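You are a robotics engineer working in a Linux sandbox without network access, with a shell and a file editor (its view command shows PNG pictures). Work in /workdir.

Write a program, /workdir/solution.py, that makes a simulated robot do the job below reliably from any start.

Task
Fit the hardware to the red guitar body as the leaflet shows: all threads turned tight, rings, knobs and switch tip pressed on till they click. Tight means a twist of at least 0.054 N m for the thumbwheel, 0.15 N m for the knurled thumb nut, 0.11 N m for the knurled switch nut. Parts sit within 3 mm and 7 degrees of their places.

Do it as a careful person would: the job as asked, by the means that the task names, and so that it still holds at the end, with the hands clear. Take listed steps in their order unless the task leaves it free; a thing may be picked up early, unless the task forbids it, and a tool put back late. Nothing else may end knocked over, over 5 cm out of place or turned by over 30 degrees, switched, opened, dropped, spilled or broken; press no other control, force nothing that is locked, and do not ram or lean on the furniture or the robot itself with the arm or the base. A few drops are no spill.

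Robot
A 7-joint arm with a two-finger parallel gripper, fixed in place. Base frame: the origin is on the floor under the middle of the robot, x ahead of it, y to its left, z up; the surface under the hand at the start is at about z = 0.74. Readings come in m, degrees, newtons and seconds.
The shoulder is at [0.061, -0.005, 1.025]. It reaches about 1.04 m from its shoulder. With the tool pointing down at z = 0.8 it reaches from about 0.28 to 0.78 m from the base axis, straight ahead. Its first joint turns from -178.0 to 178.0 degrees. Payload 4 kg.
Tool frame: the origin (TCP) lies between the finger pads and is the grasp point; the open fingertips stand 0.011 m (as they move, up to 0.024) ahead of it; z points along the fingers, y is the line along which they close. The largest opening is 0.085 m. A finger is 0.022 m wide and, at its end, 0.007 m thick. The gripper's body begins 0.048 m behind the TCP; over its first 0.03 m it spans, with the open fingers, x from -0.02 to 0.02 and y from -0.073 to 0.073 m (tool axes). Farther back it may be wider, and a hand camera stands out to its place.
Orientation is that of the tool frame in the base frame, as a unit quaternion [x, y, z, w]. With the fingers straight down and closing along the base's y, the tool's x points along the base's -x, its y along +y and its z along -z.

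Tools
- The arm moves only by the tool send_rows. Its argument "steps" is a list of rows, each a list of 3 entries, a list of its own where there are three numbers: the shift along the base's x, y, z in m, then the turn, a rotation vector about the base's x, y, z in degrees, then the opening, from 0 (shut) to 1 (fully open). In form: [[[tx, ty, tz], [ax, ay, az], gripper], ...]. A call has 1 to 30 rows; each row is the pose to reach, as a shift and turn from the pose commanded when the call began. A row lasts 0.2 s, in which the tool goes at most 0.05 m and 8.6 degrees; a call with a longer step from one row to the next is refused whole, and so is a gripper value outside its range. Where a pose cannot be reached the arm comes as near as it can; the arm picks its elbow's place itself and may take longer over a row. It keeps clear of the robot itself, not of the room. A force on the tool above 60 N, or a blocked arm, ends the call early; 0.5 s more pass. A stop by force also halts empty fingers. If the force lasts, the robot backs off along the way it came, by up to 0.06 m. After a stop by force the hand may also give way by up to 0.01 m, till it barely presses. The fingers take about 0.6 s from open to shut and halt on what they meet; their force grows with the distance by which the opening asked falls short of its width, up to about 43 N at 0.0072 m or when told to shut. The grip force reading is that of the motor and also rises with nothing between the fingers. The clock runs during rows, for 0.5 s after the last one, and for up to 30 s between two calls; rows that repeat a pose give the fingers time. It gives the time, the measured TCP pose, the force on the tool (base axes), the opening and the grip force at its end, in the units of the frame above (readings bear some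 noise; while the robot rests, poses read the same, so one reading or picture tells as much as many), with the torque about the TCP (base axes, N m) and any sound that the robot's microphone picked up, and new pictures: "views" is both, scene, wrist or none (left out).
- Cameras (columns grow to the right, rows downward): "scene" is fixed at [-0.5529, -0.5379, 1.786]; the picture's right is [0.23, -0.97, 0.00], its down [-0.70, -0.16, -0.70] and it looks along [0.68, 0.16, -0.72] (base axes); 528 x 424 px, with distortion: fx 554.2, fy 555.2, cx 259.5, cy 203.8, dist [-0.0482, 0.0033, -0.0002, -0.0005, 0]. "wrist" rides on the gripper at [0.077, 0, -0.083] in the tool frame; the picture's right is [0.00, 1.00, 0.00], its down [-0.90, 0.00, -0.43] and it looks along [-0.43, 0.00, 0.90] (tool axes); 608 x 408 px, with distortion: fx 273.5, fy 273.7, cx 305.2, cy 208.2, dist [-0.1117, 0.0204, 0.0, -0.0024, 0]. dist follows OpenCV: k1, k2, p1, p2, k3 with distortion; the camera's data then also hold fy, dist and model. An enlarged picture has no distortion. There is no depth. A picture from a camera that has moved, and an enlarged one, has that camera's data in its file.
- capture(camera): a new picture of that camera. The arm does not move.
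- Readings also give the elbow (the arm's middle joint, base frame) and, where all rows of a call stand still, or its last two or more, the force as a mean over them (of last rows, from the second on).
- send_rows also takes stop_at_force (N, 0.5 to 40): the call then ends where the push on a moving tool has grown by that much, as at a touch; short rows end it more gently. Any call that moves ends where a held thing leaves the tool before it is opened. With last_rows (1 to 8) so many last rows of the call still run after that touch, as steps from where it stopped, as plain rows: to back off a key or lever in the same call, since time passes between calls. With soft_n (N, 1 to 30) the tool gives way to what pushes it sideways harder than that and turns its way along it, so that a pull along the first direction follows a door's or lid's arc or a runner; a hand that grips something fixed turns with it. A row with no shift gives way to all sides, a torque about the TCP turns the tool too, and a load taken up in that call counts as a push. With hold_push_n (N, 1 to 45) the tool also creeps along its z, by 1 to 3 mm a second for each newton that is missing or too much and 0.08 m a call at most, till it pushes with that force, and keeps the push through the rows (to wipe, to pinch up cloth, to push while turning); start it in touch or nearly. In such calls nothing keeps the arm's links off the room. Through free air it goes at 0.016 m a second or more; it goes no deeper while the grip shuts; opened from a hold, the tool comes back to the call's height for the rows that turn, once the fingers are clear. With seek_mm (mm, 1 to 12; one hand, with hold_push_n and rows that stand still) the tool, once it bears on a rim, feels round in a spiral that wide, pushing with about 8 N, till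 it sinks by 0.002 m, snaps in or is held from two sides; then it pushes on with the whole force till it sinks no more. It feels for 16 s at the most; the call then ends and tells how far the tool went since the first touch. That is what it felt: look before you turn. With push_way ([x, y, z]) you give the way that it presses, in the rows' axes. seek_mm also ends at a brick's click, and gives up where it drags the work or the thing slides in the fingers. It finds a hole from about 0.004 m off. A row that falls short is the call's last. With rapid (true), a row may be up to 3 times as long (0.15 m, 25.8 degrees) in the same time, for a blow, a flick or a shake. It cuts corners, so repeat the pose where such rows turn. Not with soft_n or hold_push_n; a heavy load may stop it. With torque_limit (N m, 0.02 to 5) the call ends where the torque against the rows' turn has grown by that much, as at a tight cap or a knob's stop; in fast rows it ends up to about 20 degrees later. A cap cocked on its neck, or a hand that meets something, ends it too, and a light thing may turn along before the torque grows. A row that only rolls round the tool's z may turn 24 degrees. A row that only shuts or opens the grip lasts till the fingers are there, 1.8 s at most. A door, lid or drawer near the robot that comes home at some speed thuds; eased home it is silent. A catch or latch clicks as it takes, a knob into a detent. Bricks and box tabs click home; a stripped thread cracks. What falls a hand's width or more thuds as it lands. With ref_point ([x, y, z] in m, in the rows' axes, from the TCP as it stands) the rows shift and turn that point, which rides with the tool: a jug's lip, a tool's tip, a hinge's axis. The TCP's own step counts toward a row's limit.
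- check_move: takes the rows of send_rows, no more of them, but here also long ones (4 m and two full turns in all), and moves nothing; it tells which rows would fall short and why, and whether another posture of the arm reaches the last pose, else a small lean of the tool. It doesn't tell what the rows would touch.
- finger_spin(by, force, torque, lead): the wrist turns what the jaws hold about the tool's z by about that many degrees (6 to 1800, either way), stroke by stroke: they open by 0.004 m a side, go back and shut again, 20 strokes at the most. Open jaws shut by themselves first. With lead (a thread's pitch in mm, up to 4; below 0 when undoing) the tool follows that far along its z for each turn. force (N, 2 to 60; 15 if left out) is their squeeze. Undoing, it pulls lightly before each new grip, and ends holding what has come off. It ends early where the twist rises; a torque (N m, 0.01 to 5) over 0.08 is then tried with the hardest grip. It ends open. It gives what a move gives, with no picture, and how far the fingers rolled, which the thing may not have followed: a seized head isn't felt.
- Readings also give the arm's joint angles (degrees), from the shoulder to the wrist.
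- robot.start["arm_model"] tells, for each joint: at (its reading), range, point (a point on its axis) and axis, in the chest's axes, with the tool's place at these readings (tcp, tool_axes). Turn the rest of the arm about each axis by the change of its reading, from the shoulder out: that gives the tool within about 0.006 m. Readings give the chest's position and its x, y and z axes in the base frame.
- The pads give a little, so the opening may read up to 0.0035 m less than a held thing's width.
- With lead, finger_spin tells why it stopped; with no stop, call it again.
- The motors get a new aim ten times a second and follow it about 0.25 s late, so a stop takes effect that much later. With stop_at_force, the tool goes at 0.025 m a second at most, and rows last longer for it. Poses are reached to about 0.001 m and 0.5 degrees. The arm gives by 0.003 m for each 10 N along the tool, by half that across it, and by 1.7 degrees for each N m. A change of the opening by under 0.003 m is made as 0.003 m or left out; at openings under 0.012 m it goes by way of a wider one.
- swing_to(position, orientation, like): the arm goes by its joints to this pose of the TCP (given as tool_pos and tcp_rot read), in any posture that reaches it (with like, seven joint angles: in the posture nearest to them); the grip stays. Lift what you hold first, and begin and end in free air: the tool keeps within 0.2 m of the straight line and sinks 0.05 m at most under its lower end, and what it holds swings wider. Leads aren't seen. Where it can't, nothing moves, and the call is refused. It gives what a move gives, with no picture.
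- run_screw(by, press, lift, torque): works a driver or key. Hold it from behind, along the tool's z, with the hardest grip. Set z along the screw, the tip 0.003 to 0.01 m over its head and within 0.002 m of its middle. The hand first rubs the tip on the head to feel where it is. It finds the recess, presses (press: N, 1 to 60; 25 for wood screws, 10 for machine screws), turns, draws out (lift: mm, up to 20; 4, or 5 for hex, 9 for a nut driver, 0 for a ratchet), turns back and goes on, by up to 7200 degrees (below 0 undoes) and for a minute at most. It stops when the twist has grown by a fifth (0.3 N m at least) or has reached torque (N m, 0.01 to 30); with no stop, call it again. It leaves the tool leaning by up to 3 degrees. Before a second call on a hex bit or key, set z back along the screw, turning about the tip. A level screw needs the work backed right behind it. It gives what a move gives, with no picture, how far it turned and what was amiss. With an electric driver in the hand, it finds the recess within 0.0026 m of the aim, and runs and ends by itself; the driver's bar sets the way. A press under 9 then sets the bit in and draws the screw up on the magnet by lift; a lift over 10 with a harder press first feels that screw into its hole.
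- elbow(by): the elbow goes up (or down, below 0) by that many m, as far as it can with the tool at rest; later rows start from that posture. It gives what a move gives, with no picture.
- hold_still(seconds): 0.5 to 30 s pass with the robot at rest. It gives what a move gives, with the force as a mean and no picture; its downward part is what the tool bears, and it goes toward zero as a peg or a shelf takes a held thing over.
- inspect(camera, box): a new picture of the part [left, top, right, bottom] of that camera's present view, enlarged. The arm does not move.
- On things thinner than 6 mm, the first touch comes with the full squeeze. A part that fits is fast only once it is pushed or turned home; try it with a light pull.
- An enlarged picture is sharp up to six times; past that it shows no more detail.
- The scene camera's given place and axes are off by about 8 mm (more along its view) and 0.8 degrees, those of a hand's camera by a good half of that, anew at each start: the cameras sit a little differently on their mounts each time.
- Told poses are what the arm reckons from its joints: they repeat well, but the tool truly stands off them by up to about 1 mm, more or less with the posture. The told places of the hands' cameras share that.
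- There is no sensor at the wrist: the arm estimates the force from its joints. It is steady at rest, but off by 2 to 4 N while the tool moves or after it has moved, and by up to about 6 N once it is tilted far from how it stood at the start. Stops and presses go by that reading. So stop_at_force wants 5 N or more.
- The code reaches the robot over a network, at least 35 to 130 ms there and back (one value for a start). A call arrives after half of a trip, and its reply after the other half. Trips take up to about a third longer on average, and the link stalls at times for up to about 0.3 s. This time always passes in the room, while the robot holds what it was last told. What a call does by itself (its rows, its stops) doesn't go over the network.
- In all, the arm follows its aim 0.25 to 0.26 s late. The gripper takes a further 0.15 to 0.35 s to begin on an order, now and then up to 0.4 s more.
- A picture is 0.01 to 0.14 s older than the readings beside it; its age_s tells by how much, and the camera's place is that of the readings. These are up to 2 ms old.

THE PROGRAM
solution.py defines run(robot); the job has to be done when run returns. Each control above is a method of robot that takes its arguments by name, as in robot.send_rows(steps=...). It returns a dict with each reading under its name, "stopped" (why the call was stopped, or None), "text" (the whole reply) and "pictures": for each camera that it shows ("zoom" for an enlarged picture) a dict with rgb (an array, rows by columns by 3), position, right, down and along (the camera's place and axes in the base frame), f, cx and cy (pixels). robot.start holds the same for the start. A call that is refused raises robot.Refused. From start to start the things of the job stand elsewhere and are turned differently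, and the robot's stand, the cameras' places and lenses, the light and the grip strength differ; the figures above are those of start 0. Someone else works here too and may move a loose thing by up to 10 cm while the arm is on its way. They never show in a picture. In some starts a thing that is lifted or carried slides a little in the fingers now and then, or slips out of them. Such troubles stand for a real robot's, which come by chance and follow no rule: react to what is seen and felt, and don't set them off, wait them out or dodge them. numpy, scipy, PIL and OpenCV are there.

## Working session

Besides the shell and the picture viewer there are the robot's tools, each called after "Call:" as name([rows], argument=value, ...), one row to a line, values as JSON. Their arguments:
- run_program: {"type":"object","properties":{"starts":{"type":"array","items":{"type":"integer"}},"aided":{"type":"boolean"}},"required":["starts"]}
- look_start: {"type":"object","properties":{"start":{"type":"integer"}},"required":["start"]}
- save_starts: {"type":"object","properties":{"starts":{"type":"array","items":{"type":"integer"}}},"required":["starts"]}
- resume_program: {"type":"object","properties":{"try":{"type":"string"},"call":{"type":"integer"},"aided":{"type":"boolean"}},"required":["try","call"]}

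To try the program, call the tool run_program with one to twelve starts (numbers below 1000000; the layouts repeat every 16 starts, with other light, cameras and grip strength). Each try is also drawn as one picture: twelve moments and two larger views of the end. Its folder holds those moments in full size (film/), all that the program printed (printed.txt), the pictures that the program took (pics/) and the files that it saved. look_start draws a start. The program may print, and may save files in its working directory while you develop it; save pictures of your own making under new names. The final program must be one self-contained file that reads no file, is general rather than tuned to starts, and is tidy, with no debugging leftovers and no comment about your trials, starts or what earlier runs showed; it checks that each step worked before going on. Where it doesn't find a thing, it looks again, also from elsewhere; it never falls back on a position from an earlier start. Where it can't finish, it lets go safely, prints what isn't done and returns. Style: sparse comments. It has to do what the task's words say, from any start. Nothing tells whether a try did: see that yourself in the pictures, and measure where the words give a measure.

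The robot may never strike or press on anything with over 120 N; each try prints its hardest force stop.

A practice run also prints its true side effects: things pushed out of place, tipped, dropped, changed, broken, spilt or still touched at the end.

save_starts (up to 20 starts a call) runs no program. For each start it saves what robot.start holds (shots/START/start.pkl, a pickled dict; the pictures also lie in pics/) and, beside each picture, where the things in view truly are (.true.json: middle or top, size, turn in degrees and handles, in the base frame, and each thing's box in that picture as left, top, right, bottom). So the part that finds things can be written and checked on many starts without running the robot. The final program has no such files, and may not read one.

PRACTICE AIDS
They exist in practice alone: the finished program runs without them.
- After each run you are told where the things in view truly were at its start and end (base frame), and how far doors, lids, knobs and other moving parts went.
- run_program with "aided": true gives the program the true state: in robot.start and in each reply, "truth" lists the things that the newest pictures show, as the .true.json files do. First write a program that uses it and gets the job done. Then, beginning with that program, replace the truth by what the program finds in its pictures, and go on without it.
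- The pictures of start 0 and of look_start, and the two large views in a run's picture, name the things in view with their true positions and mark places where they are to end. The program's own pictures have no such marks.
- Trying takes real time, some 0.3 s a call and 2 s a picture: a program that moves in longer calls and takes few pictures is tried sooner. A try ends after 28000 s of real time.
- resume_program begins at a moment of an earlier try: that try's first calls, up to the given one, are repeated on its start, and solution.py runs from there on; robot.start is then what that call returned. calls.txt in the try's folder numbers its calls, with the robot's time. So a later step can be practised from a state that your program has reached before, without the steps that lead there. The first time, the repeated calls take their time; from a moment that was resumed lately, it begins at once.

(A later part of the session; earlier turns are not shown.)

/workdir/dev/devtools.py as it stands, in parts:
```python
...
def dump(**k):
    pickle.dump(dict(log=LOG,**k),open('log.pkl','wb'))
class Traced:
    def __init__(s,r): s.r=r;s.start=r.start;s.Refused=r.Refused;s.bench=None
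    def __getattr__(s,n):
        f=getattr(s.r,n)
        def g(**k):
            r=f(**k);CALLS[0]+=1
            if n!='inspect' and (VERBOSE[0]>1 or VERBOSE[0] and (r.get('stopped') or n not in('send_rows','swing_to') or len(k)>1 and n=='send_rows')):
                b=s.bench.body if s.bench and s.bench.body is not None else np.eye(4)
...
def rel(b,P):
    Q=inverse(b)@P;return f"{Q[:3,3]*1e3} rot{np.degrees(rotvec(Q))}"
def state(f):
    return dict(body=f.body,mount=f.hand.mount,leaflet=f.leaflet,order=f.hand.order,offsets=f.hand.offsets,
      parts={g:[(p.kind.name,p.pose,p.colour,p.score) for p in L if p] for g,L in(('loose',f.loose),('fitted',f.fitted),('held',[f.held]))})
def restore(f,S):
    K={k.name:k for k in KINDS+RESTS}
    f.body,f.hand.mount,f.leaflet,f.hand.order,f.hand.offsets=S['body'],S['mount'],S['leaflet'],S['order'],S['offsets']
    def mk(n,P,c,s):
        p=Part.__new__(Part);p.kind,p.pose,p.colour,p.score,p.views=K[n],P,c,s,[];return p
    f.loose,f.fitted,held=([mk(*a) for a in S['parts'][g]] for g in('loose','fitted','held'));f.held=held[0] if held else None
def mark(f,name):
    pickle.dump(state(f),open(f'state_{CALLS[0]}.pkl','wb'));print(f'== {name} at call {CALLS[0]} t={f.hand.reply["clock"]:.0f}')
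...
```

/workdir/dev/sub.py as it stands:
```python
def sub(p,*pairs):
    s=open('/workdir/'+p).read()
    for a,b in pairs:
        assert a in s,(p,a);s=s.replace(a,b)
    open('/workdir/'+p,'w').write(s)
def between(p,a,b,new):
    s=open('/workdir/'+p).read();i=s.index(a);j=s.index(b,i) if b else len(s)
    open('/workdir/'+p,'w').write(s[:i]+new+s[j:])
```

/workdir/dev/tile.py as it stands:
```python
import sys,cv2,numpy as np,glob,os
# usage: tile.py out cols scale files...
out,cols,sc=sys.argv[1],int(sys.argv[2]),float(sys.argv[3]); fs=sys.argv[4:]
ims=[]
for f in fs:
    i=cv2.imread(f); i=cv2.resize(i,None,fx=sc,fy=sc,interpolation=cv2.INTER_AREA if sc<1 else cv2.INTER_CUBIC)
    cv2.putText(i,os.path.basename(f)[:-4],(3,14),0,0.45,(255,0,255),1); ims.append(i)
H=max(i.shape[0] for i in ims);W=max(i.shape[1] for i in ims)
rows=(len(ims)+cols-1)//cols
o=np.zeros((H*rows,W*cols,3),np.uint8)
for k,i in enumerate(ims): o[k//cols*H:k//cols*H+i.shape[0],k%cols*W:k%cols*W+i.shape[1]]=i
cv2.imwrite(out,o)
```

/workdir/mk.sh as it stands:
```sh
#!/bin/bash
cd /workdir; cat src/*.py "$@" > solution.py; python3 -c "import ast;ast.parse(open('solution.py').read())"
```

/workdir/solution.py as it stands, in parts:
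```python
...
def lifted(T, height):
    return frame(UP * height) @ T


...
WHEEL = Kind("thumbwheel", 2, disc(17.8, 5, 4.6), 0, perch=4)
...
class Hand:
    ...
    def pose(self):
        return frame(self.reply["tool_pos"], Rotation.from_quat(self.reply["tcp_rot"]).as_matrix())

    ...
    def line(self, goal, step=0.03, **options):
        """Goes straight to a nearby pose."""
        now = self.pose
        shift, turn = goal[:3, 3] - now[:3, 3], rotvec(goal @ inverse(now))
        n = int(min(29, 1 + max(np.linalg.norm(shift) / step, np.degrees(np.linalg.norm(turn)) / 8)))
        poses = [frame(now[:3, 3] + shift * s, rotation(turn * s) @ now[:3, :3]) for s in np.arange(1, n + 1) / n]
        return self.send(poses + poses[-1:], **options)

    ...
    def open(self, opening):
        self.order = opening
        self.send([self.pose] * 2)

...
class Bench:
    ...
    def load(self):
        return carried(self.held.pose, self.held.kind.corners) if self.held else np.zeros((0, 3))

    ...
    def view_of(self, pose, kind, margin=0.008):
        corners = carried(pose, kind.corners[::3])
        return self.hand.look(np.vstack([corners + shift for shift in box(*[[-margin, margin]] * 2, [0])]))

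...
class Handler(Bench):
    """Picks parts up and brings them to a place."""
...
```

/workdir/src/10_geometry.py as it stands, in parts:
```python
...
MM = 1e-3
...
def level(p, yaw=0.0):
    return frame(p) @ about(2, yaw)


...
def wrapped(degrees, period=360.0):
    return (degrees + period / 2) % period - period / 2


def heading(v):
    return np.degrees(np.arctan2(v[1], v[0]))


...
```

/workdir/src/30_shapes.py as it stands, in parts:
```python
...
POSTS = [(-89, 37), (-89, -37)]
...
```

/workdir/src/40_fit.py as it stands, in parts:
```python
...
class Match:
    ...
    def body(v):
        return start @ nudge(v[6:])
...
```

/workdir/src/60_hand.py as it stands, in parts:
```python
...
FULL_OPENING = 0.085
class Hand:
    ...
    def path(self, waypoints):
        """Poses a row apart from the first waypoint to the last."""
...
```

```bash
cd /workdir && ls runs/014_start9/pics | tail -14; tail -30 runs/014_start9/calls.txt | cut -c1-200; python3 dev/tile.py v/a.png 3 0.8 $(ls runs/014_start9/pics/*zoom.png | tail -6); ls runs/014_start9/film
```

```text
045_zoom.json
045_zoom.png
053_zoom.json
053_zoom.png
054_zoom.json
054_zoom.png
059_zoom.json
059_zoom.png
062_zoom.json
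062_zoom.png
065_zoom.json
065_zoom.png
068_zoom.json
068_zoom.png
23 46.8 s send_rows
24 46.8 s inspect
25 46.9 s inspect
26 47.0 s inspect
27 56.5 s send_rows
28 59.3 s send_rows
29 59.3 s inspect
30 64.2 s send_rows
31 64.3 s inspect
32 68.6 s send_rows
33 68.6 s inspect
34 71.0 s send_rows
35 71.1 s inspect
36 72.6 s send_rows
37 75.6 s send_rows
38 76.9 s send_rows
39 78.3 s send_rows
40 82.3 s send_rows
41 82.4 s inspect
42 82.5 s inspect
43 83.5 s send_rows
44 84.5 s send_rows
45 88.0 s send_rows
46 88.1 s inspect
47 128.8 s finger_spin
48 128.9 s inspect
49 199.1 s finger_spin
50 199.1 s inspect
51 266.0 s finger_spin
52 266.1 s inspect
00_0s.png
01_12s.png
02_20s.png
03_32s.png
04_41s.png
05_57s.png
06_64s.png
07_77s.png
08_82s.png
09_129s.png
10_199s.png
11_266s.png
```

View /workdir/v/a.png

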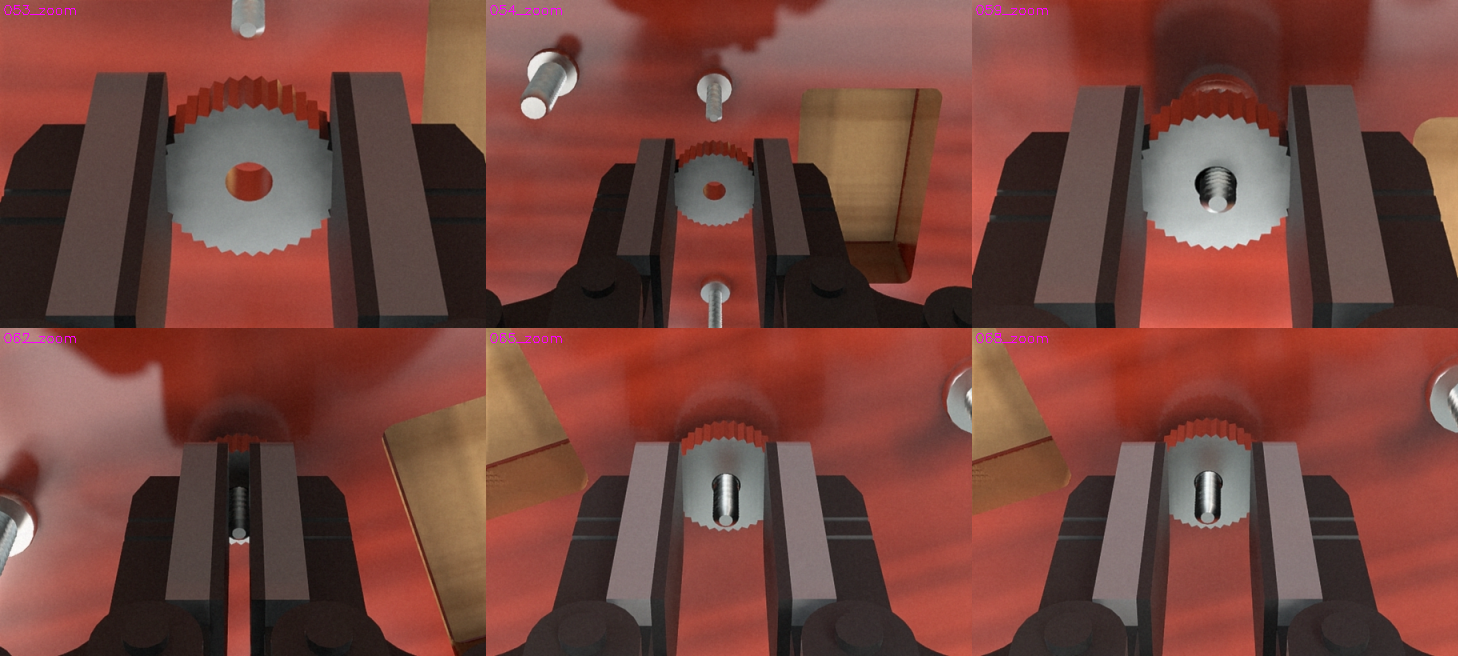

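```bash
cd /workdir && cat > dev/mkres.py <<'EOF'
# usage: mkres.py rundir call exp.py  -> solution.py with STATE embedded
import sys,base64,subprocess
d,c,e=sys.argv[1:4]
b=base64.b64encode(open(f'/workdir/runs/{d}/state_{c}.pkl','rb').read()).decode()
open('/workdir/dev/_state.py','w').write(f"import base64\nSTATE=pickle.loads(base64.b64decode('{b}'))\n")
subprocess.run(['/workdir/mk.sh','dev/devtools.py','dev/_state.py',e])
EOF
cat > dev/e8.py <<'EOF'
def run(robot):
    R=Traced(robot);f=Handler(R);R.bench=f;hand=f.hand
    try:
        restore(f,STATE);part=f.held;VERBOSE[0]=3
        print('wheel',rel(f.body,hand.pose@part.pose))
        hand.line(lifted(hand.pose,-.0085),.0007,stop_at_force=6);print('wheel',rel(f.body,hand.pose@part.pose));f.view_of(hand.pose@part.pose,WHEEL);mark(f,'touch')
        for i in range(2):
            hand.reply=R.finger_spin(by=1800,force=15,torque=.1,lead=.7);print(hand.reply['text']);print('wheel',rel(f.body,hand.pose@part.pose));f.view_of(hand.pose@part.pose,WHEEL,.015)
            if hand.reply['stopped']: break
    except Exception: _tb.print_exc(file=__import__('sys').stdout)
    dump()
EOF
cat > dev/fixstart.py <<'EOF'
EOF
python3 - <<'EOF'
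import pickle
S=pickle.load(open('/workdir/shots/9/start.pkl','rb'));print(S.keys());print(S['text'][:1500])
EOF
python3 dev/mkres.py 014_start9 46 dev/e8.py
```

```text
dict_keys(['stopped', 'text', 'clock', 'tool_pos', 'tcp_rot', 'wrist_force', 'torque', 'grip_width', 'grip_force', 'joint angles', 'elbow', 'chest position', 'chest axes', 'pictures', 'arm_model'])
clock: 0.0
tool_pos: [0.1364, -0.4388, 1.0546]
tcp_rot: [-0.001, 1.0, 0.0, 0.0]
wrist_force: [0.0, 0.0, 0.0]
torque: [0.0, 0.0, 0.0]
grip_width: 0.0851
grip_force: 0.1
joint angles: [-79.4, 18.9, 1.3, 81.8, -0.4, 79.3, -99.3]
elbow: [0.0802, -0.1351, 1.423]
chest position: [0.0, 0.0001, 1.0247]
chest axes: [[1.0, 0.0002, 0.0], [-0.0002, 1.0, 0.0], [0.0, 0.0, 1.0]]
```

```bash
cd /workdir && python3 - <<'EOF'
import sys;sys.path.insert(0,'dev')
from sub import *
sub('dev/devtools.py',("    def __init__(s,r): s.r=r;s.start=r.start;s.Refused=r.Refused;s.bench=None",
"""    def __init__(s,r):
        s.r=r;s.start=r.start;s.Refused=r.Refused;s.bench=None
        if 'STATE' in globals():
            s.start=dict(r.start);s.start['arm_model']=STATE['arm_model'];CALLS[0]=STATE['call']
            s.start['pictures']=dict(wrist=dict(STATE['lens'],rgb=np.zeros((408,608,3),np.uint8)))
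            if 'tool_pos' not in s.start: s.start.update(STATE['reply'])"""),
("    return dict(body=f.body,","    return dict(call=CALLS[0],arm_model=f.robot.start['arm_model'],lens={k:v for k,v in f.hand.lens.items() if k!='rgb'},reply={k:v for k,v in f.hand.reply.items() if k not in('pictures','truth')},body=f.body,"))
import pickle
S0=pickle.load(open('shots/9/start.pkl','rb'))
for c in (26,44,46):
    p=f'runs/014_start9/state_{c}.pkl';S=pickle.load(open(p,'rb'))
    S.update(call=c,arm_model=S0['arm_model'],lens={k:v for k,v in S0['pictures']['wrist'].items() if k!='rgb'},reply={})
    pickle.dump(S,open(p,'wb'))
EOF
python3 dev/mkres.py 014_start9 46 dev/e8.py
```

```text
(no output)
```

Call:
resume_program(try="014_start9", call=46, aided=true)

```text
start 9: the program ran to its end; ended at 178 s after 6 calls; force stops 0; side effects: none; picture: runs/015_start9/film.png
truly, at the start (base frame, m): pickup pad middle [0.08, -0.46, 0.744], turned -138.0 degrees; silver pickup middle [0.005, -0.504, 0.751], turned 101.0 degrees; pickup pad middle [0.448, -0.064, 0.744], turned -134.0 degrees; black pickup middle [0.529, -0.042, 0.751], turned -55.0 degrees; guitar bridge middle [0.723, -0.249, 0.747], turned -46.0 degrees; tailpiece middle [0.759, -0.349, 0.747], turned -122.0 degrees; switch washer middle [0.139, -0.623, 0.749], turned -135.0 degrees; pickguard middle [0.259, -0.675, 0.749], turned -141.0 degrees; pickup ring middle [0.169, -0.567, 0.743], turned 41.0 degrees; pickup ring middle [0.558, -0.17, 0.743], turned 72.0 degrees; thumbwheel middle [0.586, -0.117, 0.744], turned -127.0 degrees; knurled thumb nut middle [0.58, 0.015, 0.745], turned -99.0 degrees; thumbwheel middle [0.607, -0.07, 0.751], turned -135.0 degrees; knurled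 thumb nut middle [0.438, -0.116, 0.745], turned -48.0 degrees; gold knob middle [0.025, -0.591, 0.747], turned 152.0 degrees; gold knob middle [0.629, -0.241, 0.747], turned 114.0 degrees
truly, at the end (base frame, m): pickup pad middle [0.08, -0.46, 0.744], turned -138.0 degrees; silver pickup middle [0.005, -0.504, 0.751], turned 101.0 degrees; pickup pad middle [0.448, -0.064, 0.744], turned -134.0 degrees; black pickup middle [0.529, -0.042, 0.751], turned -55.0 degrees; guitar bridge middle [0.723, -0.249, 0.747], turned -46.0 degrees; tailpiece middle [0.759, -0.349, 0.747], turned -122.0 degrees; switch washer middle [0.139, -0.623, 0.749], turned -135.0 degrees; pickup ring middle [0.169, -0.567, 0.743], turned 41.0 degrees; pickup ring middle [0.558, -0.17, 0.743], turned 72.0 degrees; thumbwheel middle [0.586, -0.117, 0.744], turned -127.0 degrees; knurled thumb nut middle [0.58, 0.015, 0.745], turned -99.0 degrees; thumbwheel middle [0.445, -0.349, 0.792], turned 157.0 degrees; knurled thumb nut middle [0.438, -0.116, 0.745], turned -48.0 degrees; gold knob middle [0.025, -0.591, 0.747], turned 152.0 degrees; gold knob middle [0.629, -0.241, 0.747], turned 114.0 degrees; black knob middle [0.708, -0.148, 0.747], turned -72.0 degrees
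orque': 0.1, 'lead': 0.7} p[-88.68  37.11  26.71] F[-0.2 -1.8  0.7] Tz-0.090 w25.5 g0 stop=None {'mean force': [-0.38, -1.83, 0.68], 'fingers rolled': 920.0, 'strokes': 6}
      clock: 152.5 | tool_pos: [0.4443, -0.3488, 0.8127] | tcp_rot: [0.541, 0.841, 0.002, -0.002] | wrist_force: [-0.2, -1.8, 0.7] | mean force: [-0.38, -1.83, 0.68] | torque: [0.32, -0.02, -0.09] | grip_width: 0.0255 | grip_force: 0.0 | joint angles: [-11.0, 54.5, 57.8, 90.5, -50.1, 64.2, -164.2] | elbow: [0.398, -0.0739, 1.2651] | chest position: [0.0, 0.0001, 1.0247] | chest axes: [[1.0, 0.0, 0.0], [0.0, 1.0, 0.0], [0.0, 0.0, 1.0]] | fingers rolled: 920.0 | strokes: 6
clock: 152.5
tool_pos: [0.4443, -0.3488, 0.8127]
tcp_rot: [0.541, 0.841, 0.002, -0.002]
wrist_force: [-0.2, -1.8, 0.7]
mean force: [-0.38, -1.83, 0.68]
torque: [0.32, -0.02, -0.09]
grip_width: 0.0255
grip_force: 0.0
joint angles: [-11.0, 54.5, 57.8, 90.5, -50.1, 64.2, -164.2]
elbow: [0.398, -0.0739, 1.2651]
chest position: [0.0, 0.0001, 1.0247]
chest axes: [[1.0, 0.0, 0.0], [0.0, 1.0, 0.0], [0.0, 0.0, 1.0]]
fingers rolled: 920.0
strokes: 6
wheel [-88.9   37.12   3.76] rot[ -0.31   0.4  101.95]
  #51 finger_spin {'by': 1800, 'force': 15, 'torque': 0.1, 'lead': 0.7} p[-88.47  36.75  26.91] F[-0.2 -1.1  1.9] Tz0.000 w26.0 g0 stop=the twist at the wrist rose to the torque asked for {'mean force': [-0.22, -1.03, 1.97], 'fingers rolled': 144.0, 'strokes': 3}
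      clock: 178.2 | tool_pos: [0.4439, -0.3487, 0.8129] | tcp_rot: [-0.103, 0.995, 0.002, 0.001] | wrist_force: [-0.2, -1.1, 1.9] | mean force: [-0.22, -1.03, 1.97] | torque: [0.25, 0.01, 0.0] | grip_width: 0.026 | grip_force: 0.1 | joint angles: [-19.2, 47.7, 40.2, 90.4, -35.7, 55.4, -97.3] | elbow: [0.355, -0.1099, 1.3048] | chest position: [0.0, 0.0001, 1.0247] | chest axes: [[1.0, 0.0, 0.0], [0.0, 1.0, 0.0], [0.0, 0.0, 1.0]] | fingers rolled: 144.0 | strokes: 3 | stopped: the twist at the wrist rose to the torque asked for
clock: 178.2
tool_pos: [0.4439, -0.3487, 0.8129]
tcp_rot: [-0.103, 0.995, 0.002, 0.001]
wrist_force: [-0.2, -1.1, 1.9]
mean force: [-0.22, -1.03, 1.97]
torque: [0.25, 0.01, 0.0]
grip_width: 0.026
grip_force: 0.1
joint angles: [-19.2, 47.7, 40.2, 90.4, -35.7, 55.4, -97.3]
elbow: [0.355, -0.1099, 1.3048]
chest position: [0.0, 0.0001, 1.0247]
chest axes: [[1.0, 0.0, 0.0], [0.0, 1.0, 0.0], [0.0, 0.0, 1.0]]
fingers rolled: 144.0
strokes: 3
stopped: the twist at the wrist rose to the torque asked for
wheel [-88.72  36.6    3.96] rot[  0.06  -0.03 179.27]
```

```bash
cd /workdir && head -8 runs/015_start9/printed.txt | cut -c1-400; ls runs/015_start9 runs/015_start9/pics; cat runs/015_start9/calls.txt | tail -8; python3 dev/tile.py v/a.png 3 0.8 $(ls runs/015_start9/pics/*zoom.png | tail -3)
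```

```text
wheel [-88.87  37.29  11.36] rot[ -0.26   0.13 -57.47]
  #47 send_rows {'stop_at_force': 6} p[-88.83  37.25  28.31] F[-1.2  0.1  1.1] Tz0.030 w16.7 g53 stop=stopped in row 10: the force on the tool changed by as much as was asked; the commanded pose now lies on the row's line, as far along as the tool got {"joints allow a turn about the tool's z of": [220.0, -220.0], 'stopped in row 10': "the force on the tool changed by as much as was asked; the comm
      clock: 90.7 | tool_pos: [0.4445, -0.3488, 0.8143] | tcp_rot: [0.924, -0.382, -0.001, 0.0] | wrist_force: [-1.2, 0.1, 1.1] | torque: [-0.15, -0.05, 0.03] | grip_width: 0.0167 | grip_force: 53.0 | joint angles: [-26.3, 44.6, 26.9, 89.9, -23.9, 51.3, 16.7] | elbow: [0.324, -0.137, 1.3221] | joints allow a turn about the tool's z of: [220.0, -220.0] | chest position: [0.0, 0.0001, 1.0247] | ches
wheel [-88.63  37.14   5.36] rot[ -0.09   0.15 -57.47]
== touch at call 48 t=91
  #49 finger_spin {'by': 1800, 'force': 15, 'torque': 0.1, 'lead': 0.7} p[-88.68  37.11  26.71] F[-0.2 -1.8  0.7] Tz-0.090 w25.5 g0 stop=None {'mean force': [-0.38, -1.83, 0.68], 'fingers rolled': 920.0, 'strokes': 6}
      clock: 152.5 | tool_pos: [0.4443, -0.3488, 0.8127] | tcp_rot: [0.541, 0.841, 0.002, -0.002] | wrist_force: [-0.2, -1.8, 0.7] | mean force: [-0.38, -1.83, 0.68] | torque: [0.32, -0.02, -0.09] | grip_width: 0.0255 | grip_force: 0.0 | joint angles: [-11.0, 54.5, 57.8, 90.5, -50.1, 64.2, -164.2] | elbow: [0.398, -0.0739, 1.2651] | chest position: [0.0, 0.0001, 1.0247] | chest axes: [[1.0, 0.0, 0
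clock: 152.5
runs/015_start9:
calls.txt
film
film.png
log.pkl
pics
printed.txt
solution.py
state_48.pkl

runs/015_start9/pics:
060_zoom.json
060_zoom.png
062_zoom.json
062_zoom.png
065_zoom.json
065_zoom.png
068_zoom.json
068_zoom.png
45 88.0 s send_rows
46 88.1 s inspect
47 90.7 s send_rows
48 90.7 s inspect
49 152.5 s finger_spin
50 152.5 s inspect
51 178.2 s finger_spin
52 178.2 s inspect
```

View /workdir/v/a.png

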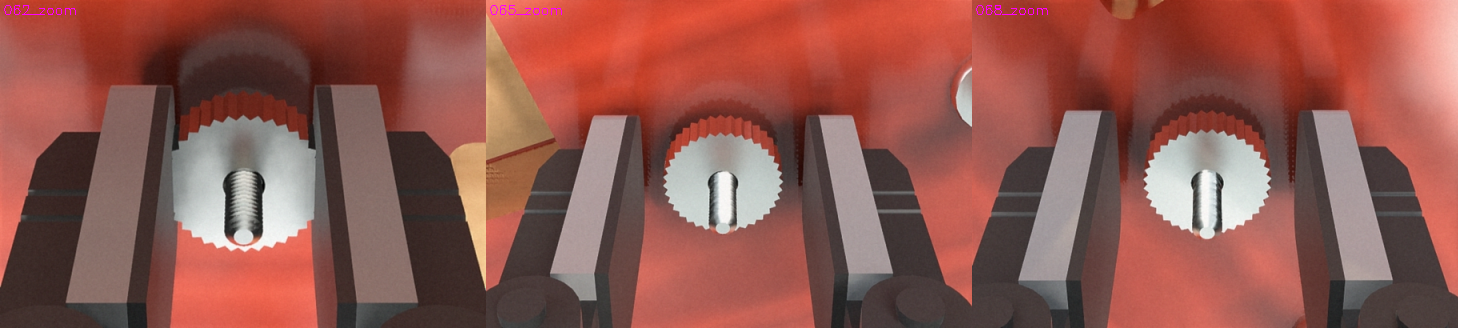

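```bash
cd /workdir && python3 - <<'EOF'
import pickle
S=pickle.load(open('runs/015_start9/state_48.pkl','rb'));S['call']=52;S['parts']['held']=[];pickle.dump(S,open('runs/015_start9/state_52.pkl','wb'))
EOF
cat > dev/e9.py <<'EOF'
def run(robot):
    R=Traced(robot);f=Handler(R);R.bench=f;hand=f.hand
    try:
        restore(f,STATE);VERBOSE[0]=0
        def sweep(n,d):
            o=[];y0=heading(hand.pose[:3,0])
            for i in range(n):
                g=float(np.clip(hand.order/FULL_OPENING,0,1))
                hand.reply=R.send_rows(steps=[[[0,0,0],[0,0,-d],g]]*3)
                o.append(f"{wrapped(y0-heading(hand.pose[:3,0])):.1f}:{hand.reply['torque'][2]:.2f}"+(' '+str(hand.reply.get('sound')) if 'sound' in hand.reply else ''))
            print(' '.join(o))
        hand.open(.028);sweep(6,-3);sweep(8,3);sweep(15,-8)
        hand.open(0);print(hand.width,hand.reply['grip_force']);f.view_of(f.body@level(np.r_[POSTS[0],3.1]*MM),WHEEL)
        sweep(30,1);sweep(30,3);print(hand.reply['text'])
    except Exception: _tb.print_exc(file=__import__('sys').stdout)
    dump()
EOF
python3 dev/mkres.py 015_start9 52 dev/e9.py
```

```text
(no output)
```

Call:
resume_program(try="015_start9", call=52)

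```text
start 9: the program ran to its end; ended at 284 s after 92 calls; force stops 0; side effects: gb wheel1 is still touched; picture: runs/016_start9/film.png
truly, at the start (base frame, m): pickup pad middle [0.08, -0.46, 0.744], turned -138.0 degrees; silver pickup middle [0.005, -0.504, 0.751], turned 101.0 degrees; pickup pad middle [0.448, -0.064, 0.744], turned -134.0 degrees; black pickup middle [0.529, -0.042, 0.751], turned -55.0 degrees; guitar bridge middle [0.723, -0.249, 0.747], turned -46.0 degrees; tailpiece middle [0.759, -0.349, 0.747], turned -122.0 degrees; switch washer middle [0.139, -0.623, 0.749], turned -135.0 degrees; pickguard middle [0.259, -0.675, 0.749], turned -141.0 degrees; pickup ring middle [0.169, -0.567, 0.743], turned 41.0 degrees; pickup ring middle [0.558, -0.17, 0.743], turned 72.0 degrees; thumbwheel middle [0.586, -0.117, 0.744], turned -127.0 degrees; knurled thumb nut middle [0.58, 0.015, 0.745], turned -99.0 degrees; thumbwheel middle [0.607, -0.07, 0.751], turned -135.0 degrees; knurled thumb nut middle [0.438, -0.116, 0.745], turned -48.0 degrees; gold knob middle [0.025, -0.591, 0.747], turned 152.0 degrees; gold knob middle [0.629, -0.241, 0.747], turned 114.0 degrees
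truly, at the end (base frame, m): pickup pad middle [0.08, -0.46, 0.744], turned -138.0 degrees; silver pickup middle [0.005, -0.504, 0.751], turned 101.0 degrees; pickup pad middle [0.448, -0.064, 0.744], turned -134.0 degrees; black pickup middle [0.529, -0.042, 0.751], turned -55.0 degrees; guitar bridge middle [0.723, -0.249, 0.747], turned -46.0 degrees; tailpiece middle [0.759, -0.349, 0.747], turned -122.0 degrees; switch washer middle [0.139, -0.623, 0.749], turned -135.0 degrees; pickup ring middle [0.169, -0.567, 0.743], turned 41.0 degrees; pickup ring middle [0.558, -0.17, 0.743], turned 72.0 degrees; thumbwheel middle [0.586, -0.117, 0.744], turned -127.0 degrees; knurled thumb nut middle [0.58, 0.015, 0.745], turned -99.0 degrees; thumbwheel middle [0.445, -0.349, 0.792], turned 155.0 degrees; knurled thumb nut middle [0.438, -0.116, 0.745], turned -48.0 degrees; gold knob middle [0.025, -0.591, 0.747], turned 152.0 degrees; gold knob middle [0.629, -0.241, 0.747], turned 114.0 degrees; black knob middle [0.708, -0.148, 0.747], turned -72.0 degrees
-2.9:0.04 -6.1:-0.09 -8.8:0.15 -12.0:-0.04 -14.7:-0.01 -18.0:0.11
3.1:-0.03 6.1:-0.05 8.9:-0.14 11.7:0.00 15.0:-0.03 18.0:0.09 20.8:0.07 24.0:-0.02
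-7.9:0.04 -15.7:-0.05 -23.7:-0.06 -31.7:-0.12 -39.8:0.01 -47.9:0.10 -56.0:0.13 -63.8:0.07 -72.1:0.04 -79.9:0.04 -87.9:-0.02 -95.8:-0.09 -103.9:-0.11 -112.0:-0.04 -119.6:0.03
0.0176 54.6
0.5:0.14 1.3:0.17 2.5:0.18 2.8:0.35 3.7:0.48 5.2:0.34 6.0:0.32 7.2:0.37 8.1:0.49 9.0:0.32 10.2:0.35 11.2:0.42 12.1:0.33 13.2:0.30 14.5:0.19 15.5:0.23 16.2:0.15 17.3:0.16 18.6:0.13 19.5:0.11 20.6:0.12 21.5:0.13 22.5:0.03 23.5:0.01 24.7:0.03 25.6:0.03 26.7:-0.05 27.6:0.12 28.6:-0.01 30.0:0.00
3.0:0.04 5.9:0.09 8.3:0.13 11.0:0.32 13.9:0.51 16.9:0.53 20.1:0.37 23.1:0.32 26.5:0.40 29.4:0.16 32.7:0.19 35.3:0.17 38.6:0.00 41.7:0.13 45.0:-0.02 47.9:-0.04 50.9:-0.06 53.6:0.23 56.2:0.33 58.6:0.51 61.8:0.47 65.1:0.46 68.3:0.39 71.1:0.35 74.3:0.15 77.6:0.22 80.5:0.19 83.7:0.08 86.6:0.00 89.6:-0.03
clock: 284.3
tool_pos: [0.4437, -0.3486, 0.8131]
tcp_rot: [-0.052, 0.999, 0.001, 0.001]
wrist_force: [-0.2, -1.4, 0.4]
mean force: [-0.4, -1.37, 0.49]
torque: [0.33, 0.04, -0.03]
grip_width: 0.0172
grip_force: 55.0
joint angles: [-18.3, 48.1, 41.7, 90.6, -37.0, 55.8, -102.0]
elbow: [0.3579, -0.1059, 1.3018]
joints allow a turn about the tool's z of: [90.0, -350.0]
chest position: [0.0, 0.0001, 1.0247]
chest axes: [[1.0, 0.0, 0.0], [0.0, 1.0, 0.0], [0.0, 0.0, 1.0]]
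```

```bash
cd /workdir
python3 -c "
import json,glob
for f in sorted(glob.glob('shots/9/pics/*.true.json'))[:1]:
    d=json.load(open(f));print(json.dumps(d)[:2500])
"; ls start0 start0/pics shots/9/pics
```

```text
{"time_s": 0.0, "things": [{"name": "pickup pad", "centre": [0.08, -0.46, 0.744], "size": [0.038, 0.07, 0.008], "yaw": -138.0, "tilt": 0, "foot_top_z": [0.74, 0.748], "box": [324, 148, 351, 161]}, {"name": "silver pickup", "centre": [0.005, -0.504, 0.751], "size": [0.038, 0.07, 0.022], "yaw": 101.0, "tilt": 0, "foot_top_z": [0.74, 0.762], "box": [337, 130, 363, 149]}, {"name": "pickup pad", "centre": [0.448, -0.064, 0.744], "size": [0.038, 0.07, 0.008], "yaw": -134.0, "tilt": 0, "foot_top_z": [0.74, 0.748], "box": [283, 288, 322, 312]}, {"name": "black pickup", "centre": [0.529, -0.042, 0.751], "size": [0.038, 0.07, 0.022], "yaw": -55.0, "tilt": 0, "foot_top_z": [0.74, 0.762], "box": [253, 301, 288, 344]}, {"name": "guitar bridge", "centre": [0.723, -0.249, 0.747], "size": [0.013, 0.088, 0.014], "yaw": -46.0, "tilt": 0, "foot_top_z": [0.74, 0.753], "box": [117, 268, 145, 305]}, {"name": "tailpiece", "centre": [0.759, -0.349, 0.747], "size": [0.019, 0.104, 0.015], "yaw": -122.0, "tilt": 0, "foot_top_z": [0.74, 0.755], "box": [78, 254, 127, 266]}, {"name": "switch washer", "centre": [0.139, -0.623, 0.749], "size": [0.036, 0.036, 0.002], "yaw": -135.0, "tilt": 0, "foot_top_z": [0.748, 0.75], "box": [284, 130, 296, 136]}, {"name": "pickguard", "centre": [0.259, -0.675, 0.749], "size": [0.12, 0.05, 0.003], "yaw": -141.0, "tilt": 0, "foot_top_z": [0.748, 0.751], "box": [233, 127, 261, 144]}, {"name": "pickup ring", "centre": [0.169, -0.567, 0.743], "size": [0.048, 0.088, 0.007], "yaw": 41.0, "tilt": 0, "foot_top_z": [0.74, 0.747], "box": [274, 139, 308, 153]}, {"name":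 "pickup ring", "centre": [0.558, -0.17, 0.743], "size": [0.048, 0.088, 0.007], "yaw": 72.0, "tilt": 0, "foot_top_z": [0.74, 0.747], "box": [203, 270, 249, 296]}, {"name": "thumbwheel", "centre": [0.586, -0.117, 0.744], "size": [0.018, 0.018, 0.005], "yaw": -127.0, "tilt": 0, "foot_top_z": [0.741, 0.746], "box": [219, 302, 228, 312]}, {"name": "knurled thumb nut", "centre": [0.58, 0.015, 0.745], "size": [0.021, 0.021, 0.01], "yaw": -99.0, "tilt": 0, "foot_top_z": [0.74, 0.75], "box": [253, 354, 266, 369]}, {"name": "thumbwheel", "centre": [0.607, -0.07, 0.751], "size": [0.018, 0.018, 0.005], "yaw": -135.0, "tilt": 0, "foot_top_z": [0.748, 0.753], "box": [218, 323, 229, 333]}, {"name": "knurled thumb nut", "centre": [0.438, -0.116, 0.745], "size": [0.021, 0.021, 0.01], "yaw": -48.0, "tilt": 0, "foot_top_z": [0.74, 0.75], "box": [287, 274, 298, 285]}, {"name": "gold knob", "centre": [0.025, -0.591, 0
shots/9/pics:
000_scene.json
000_scene.png
000_scene.true.json
000_wrist.json
000_wrist.png
000_wrist.true.json

start0:
pics

start0/pics:
000_scene.json
000_scene.png
000_wrist.json
000_wrist.png
```

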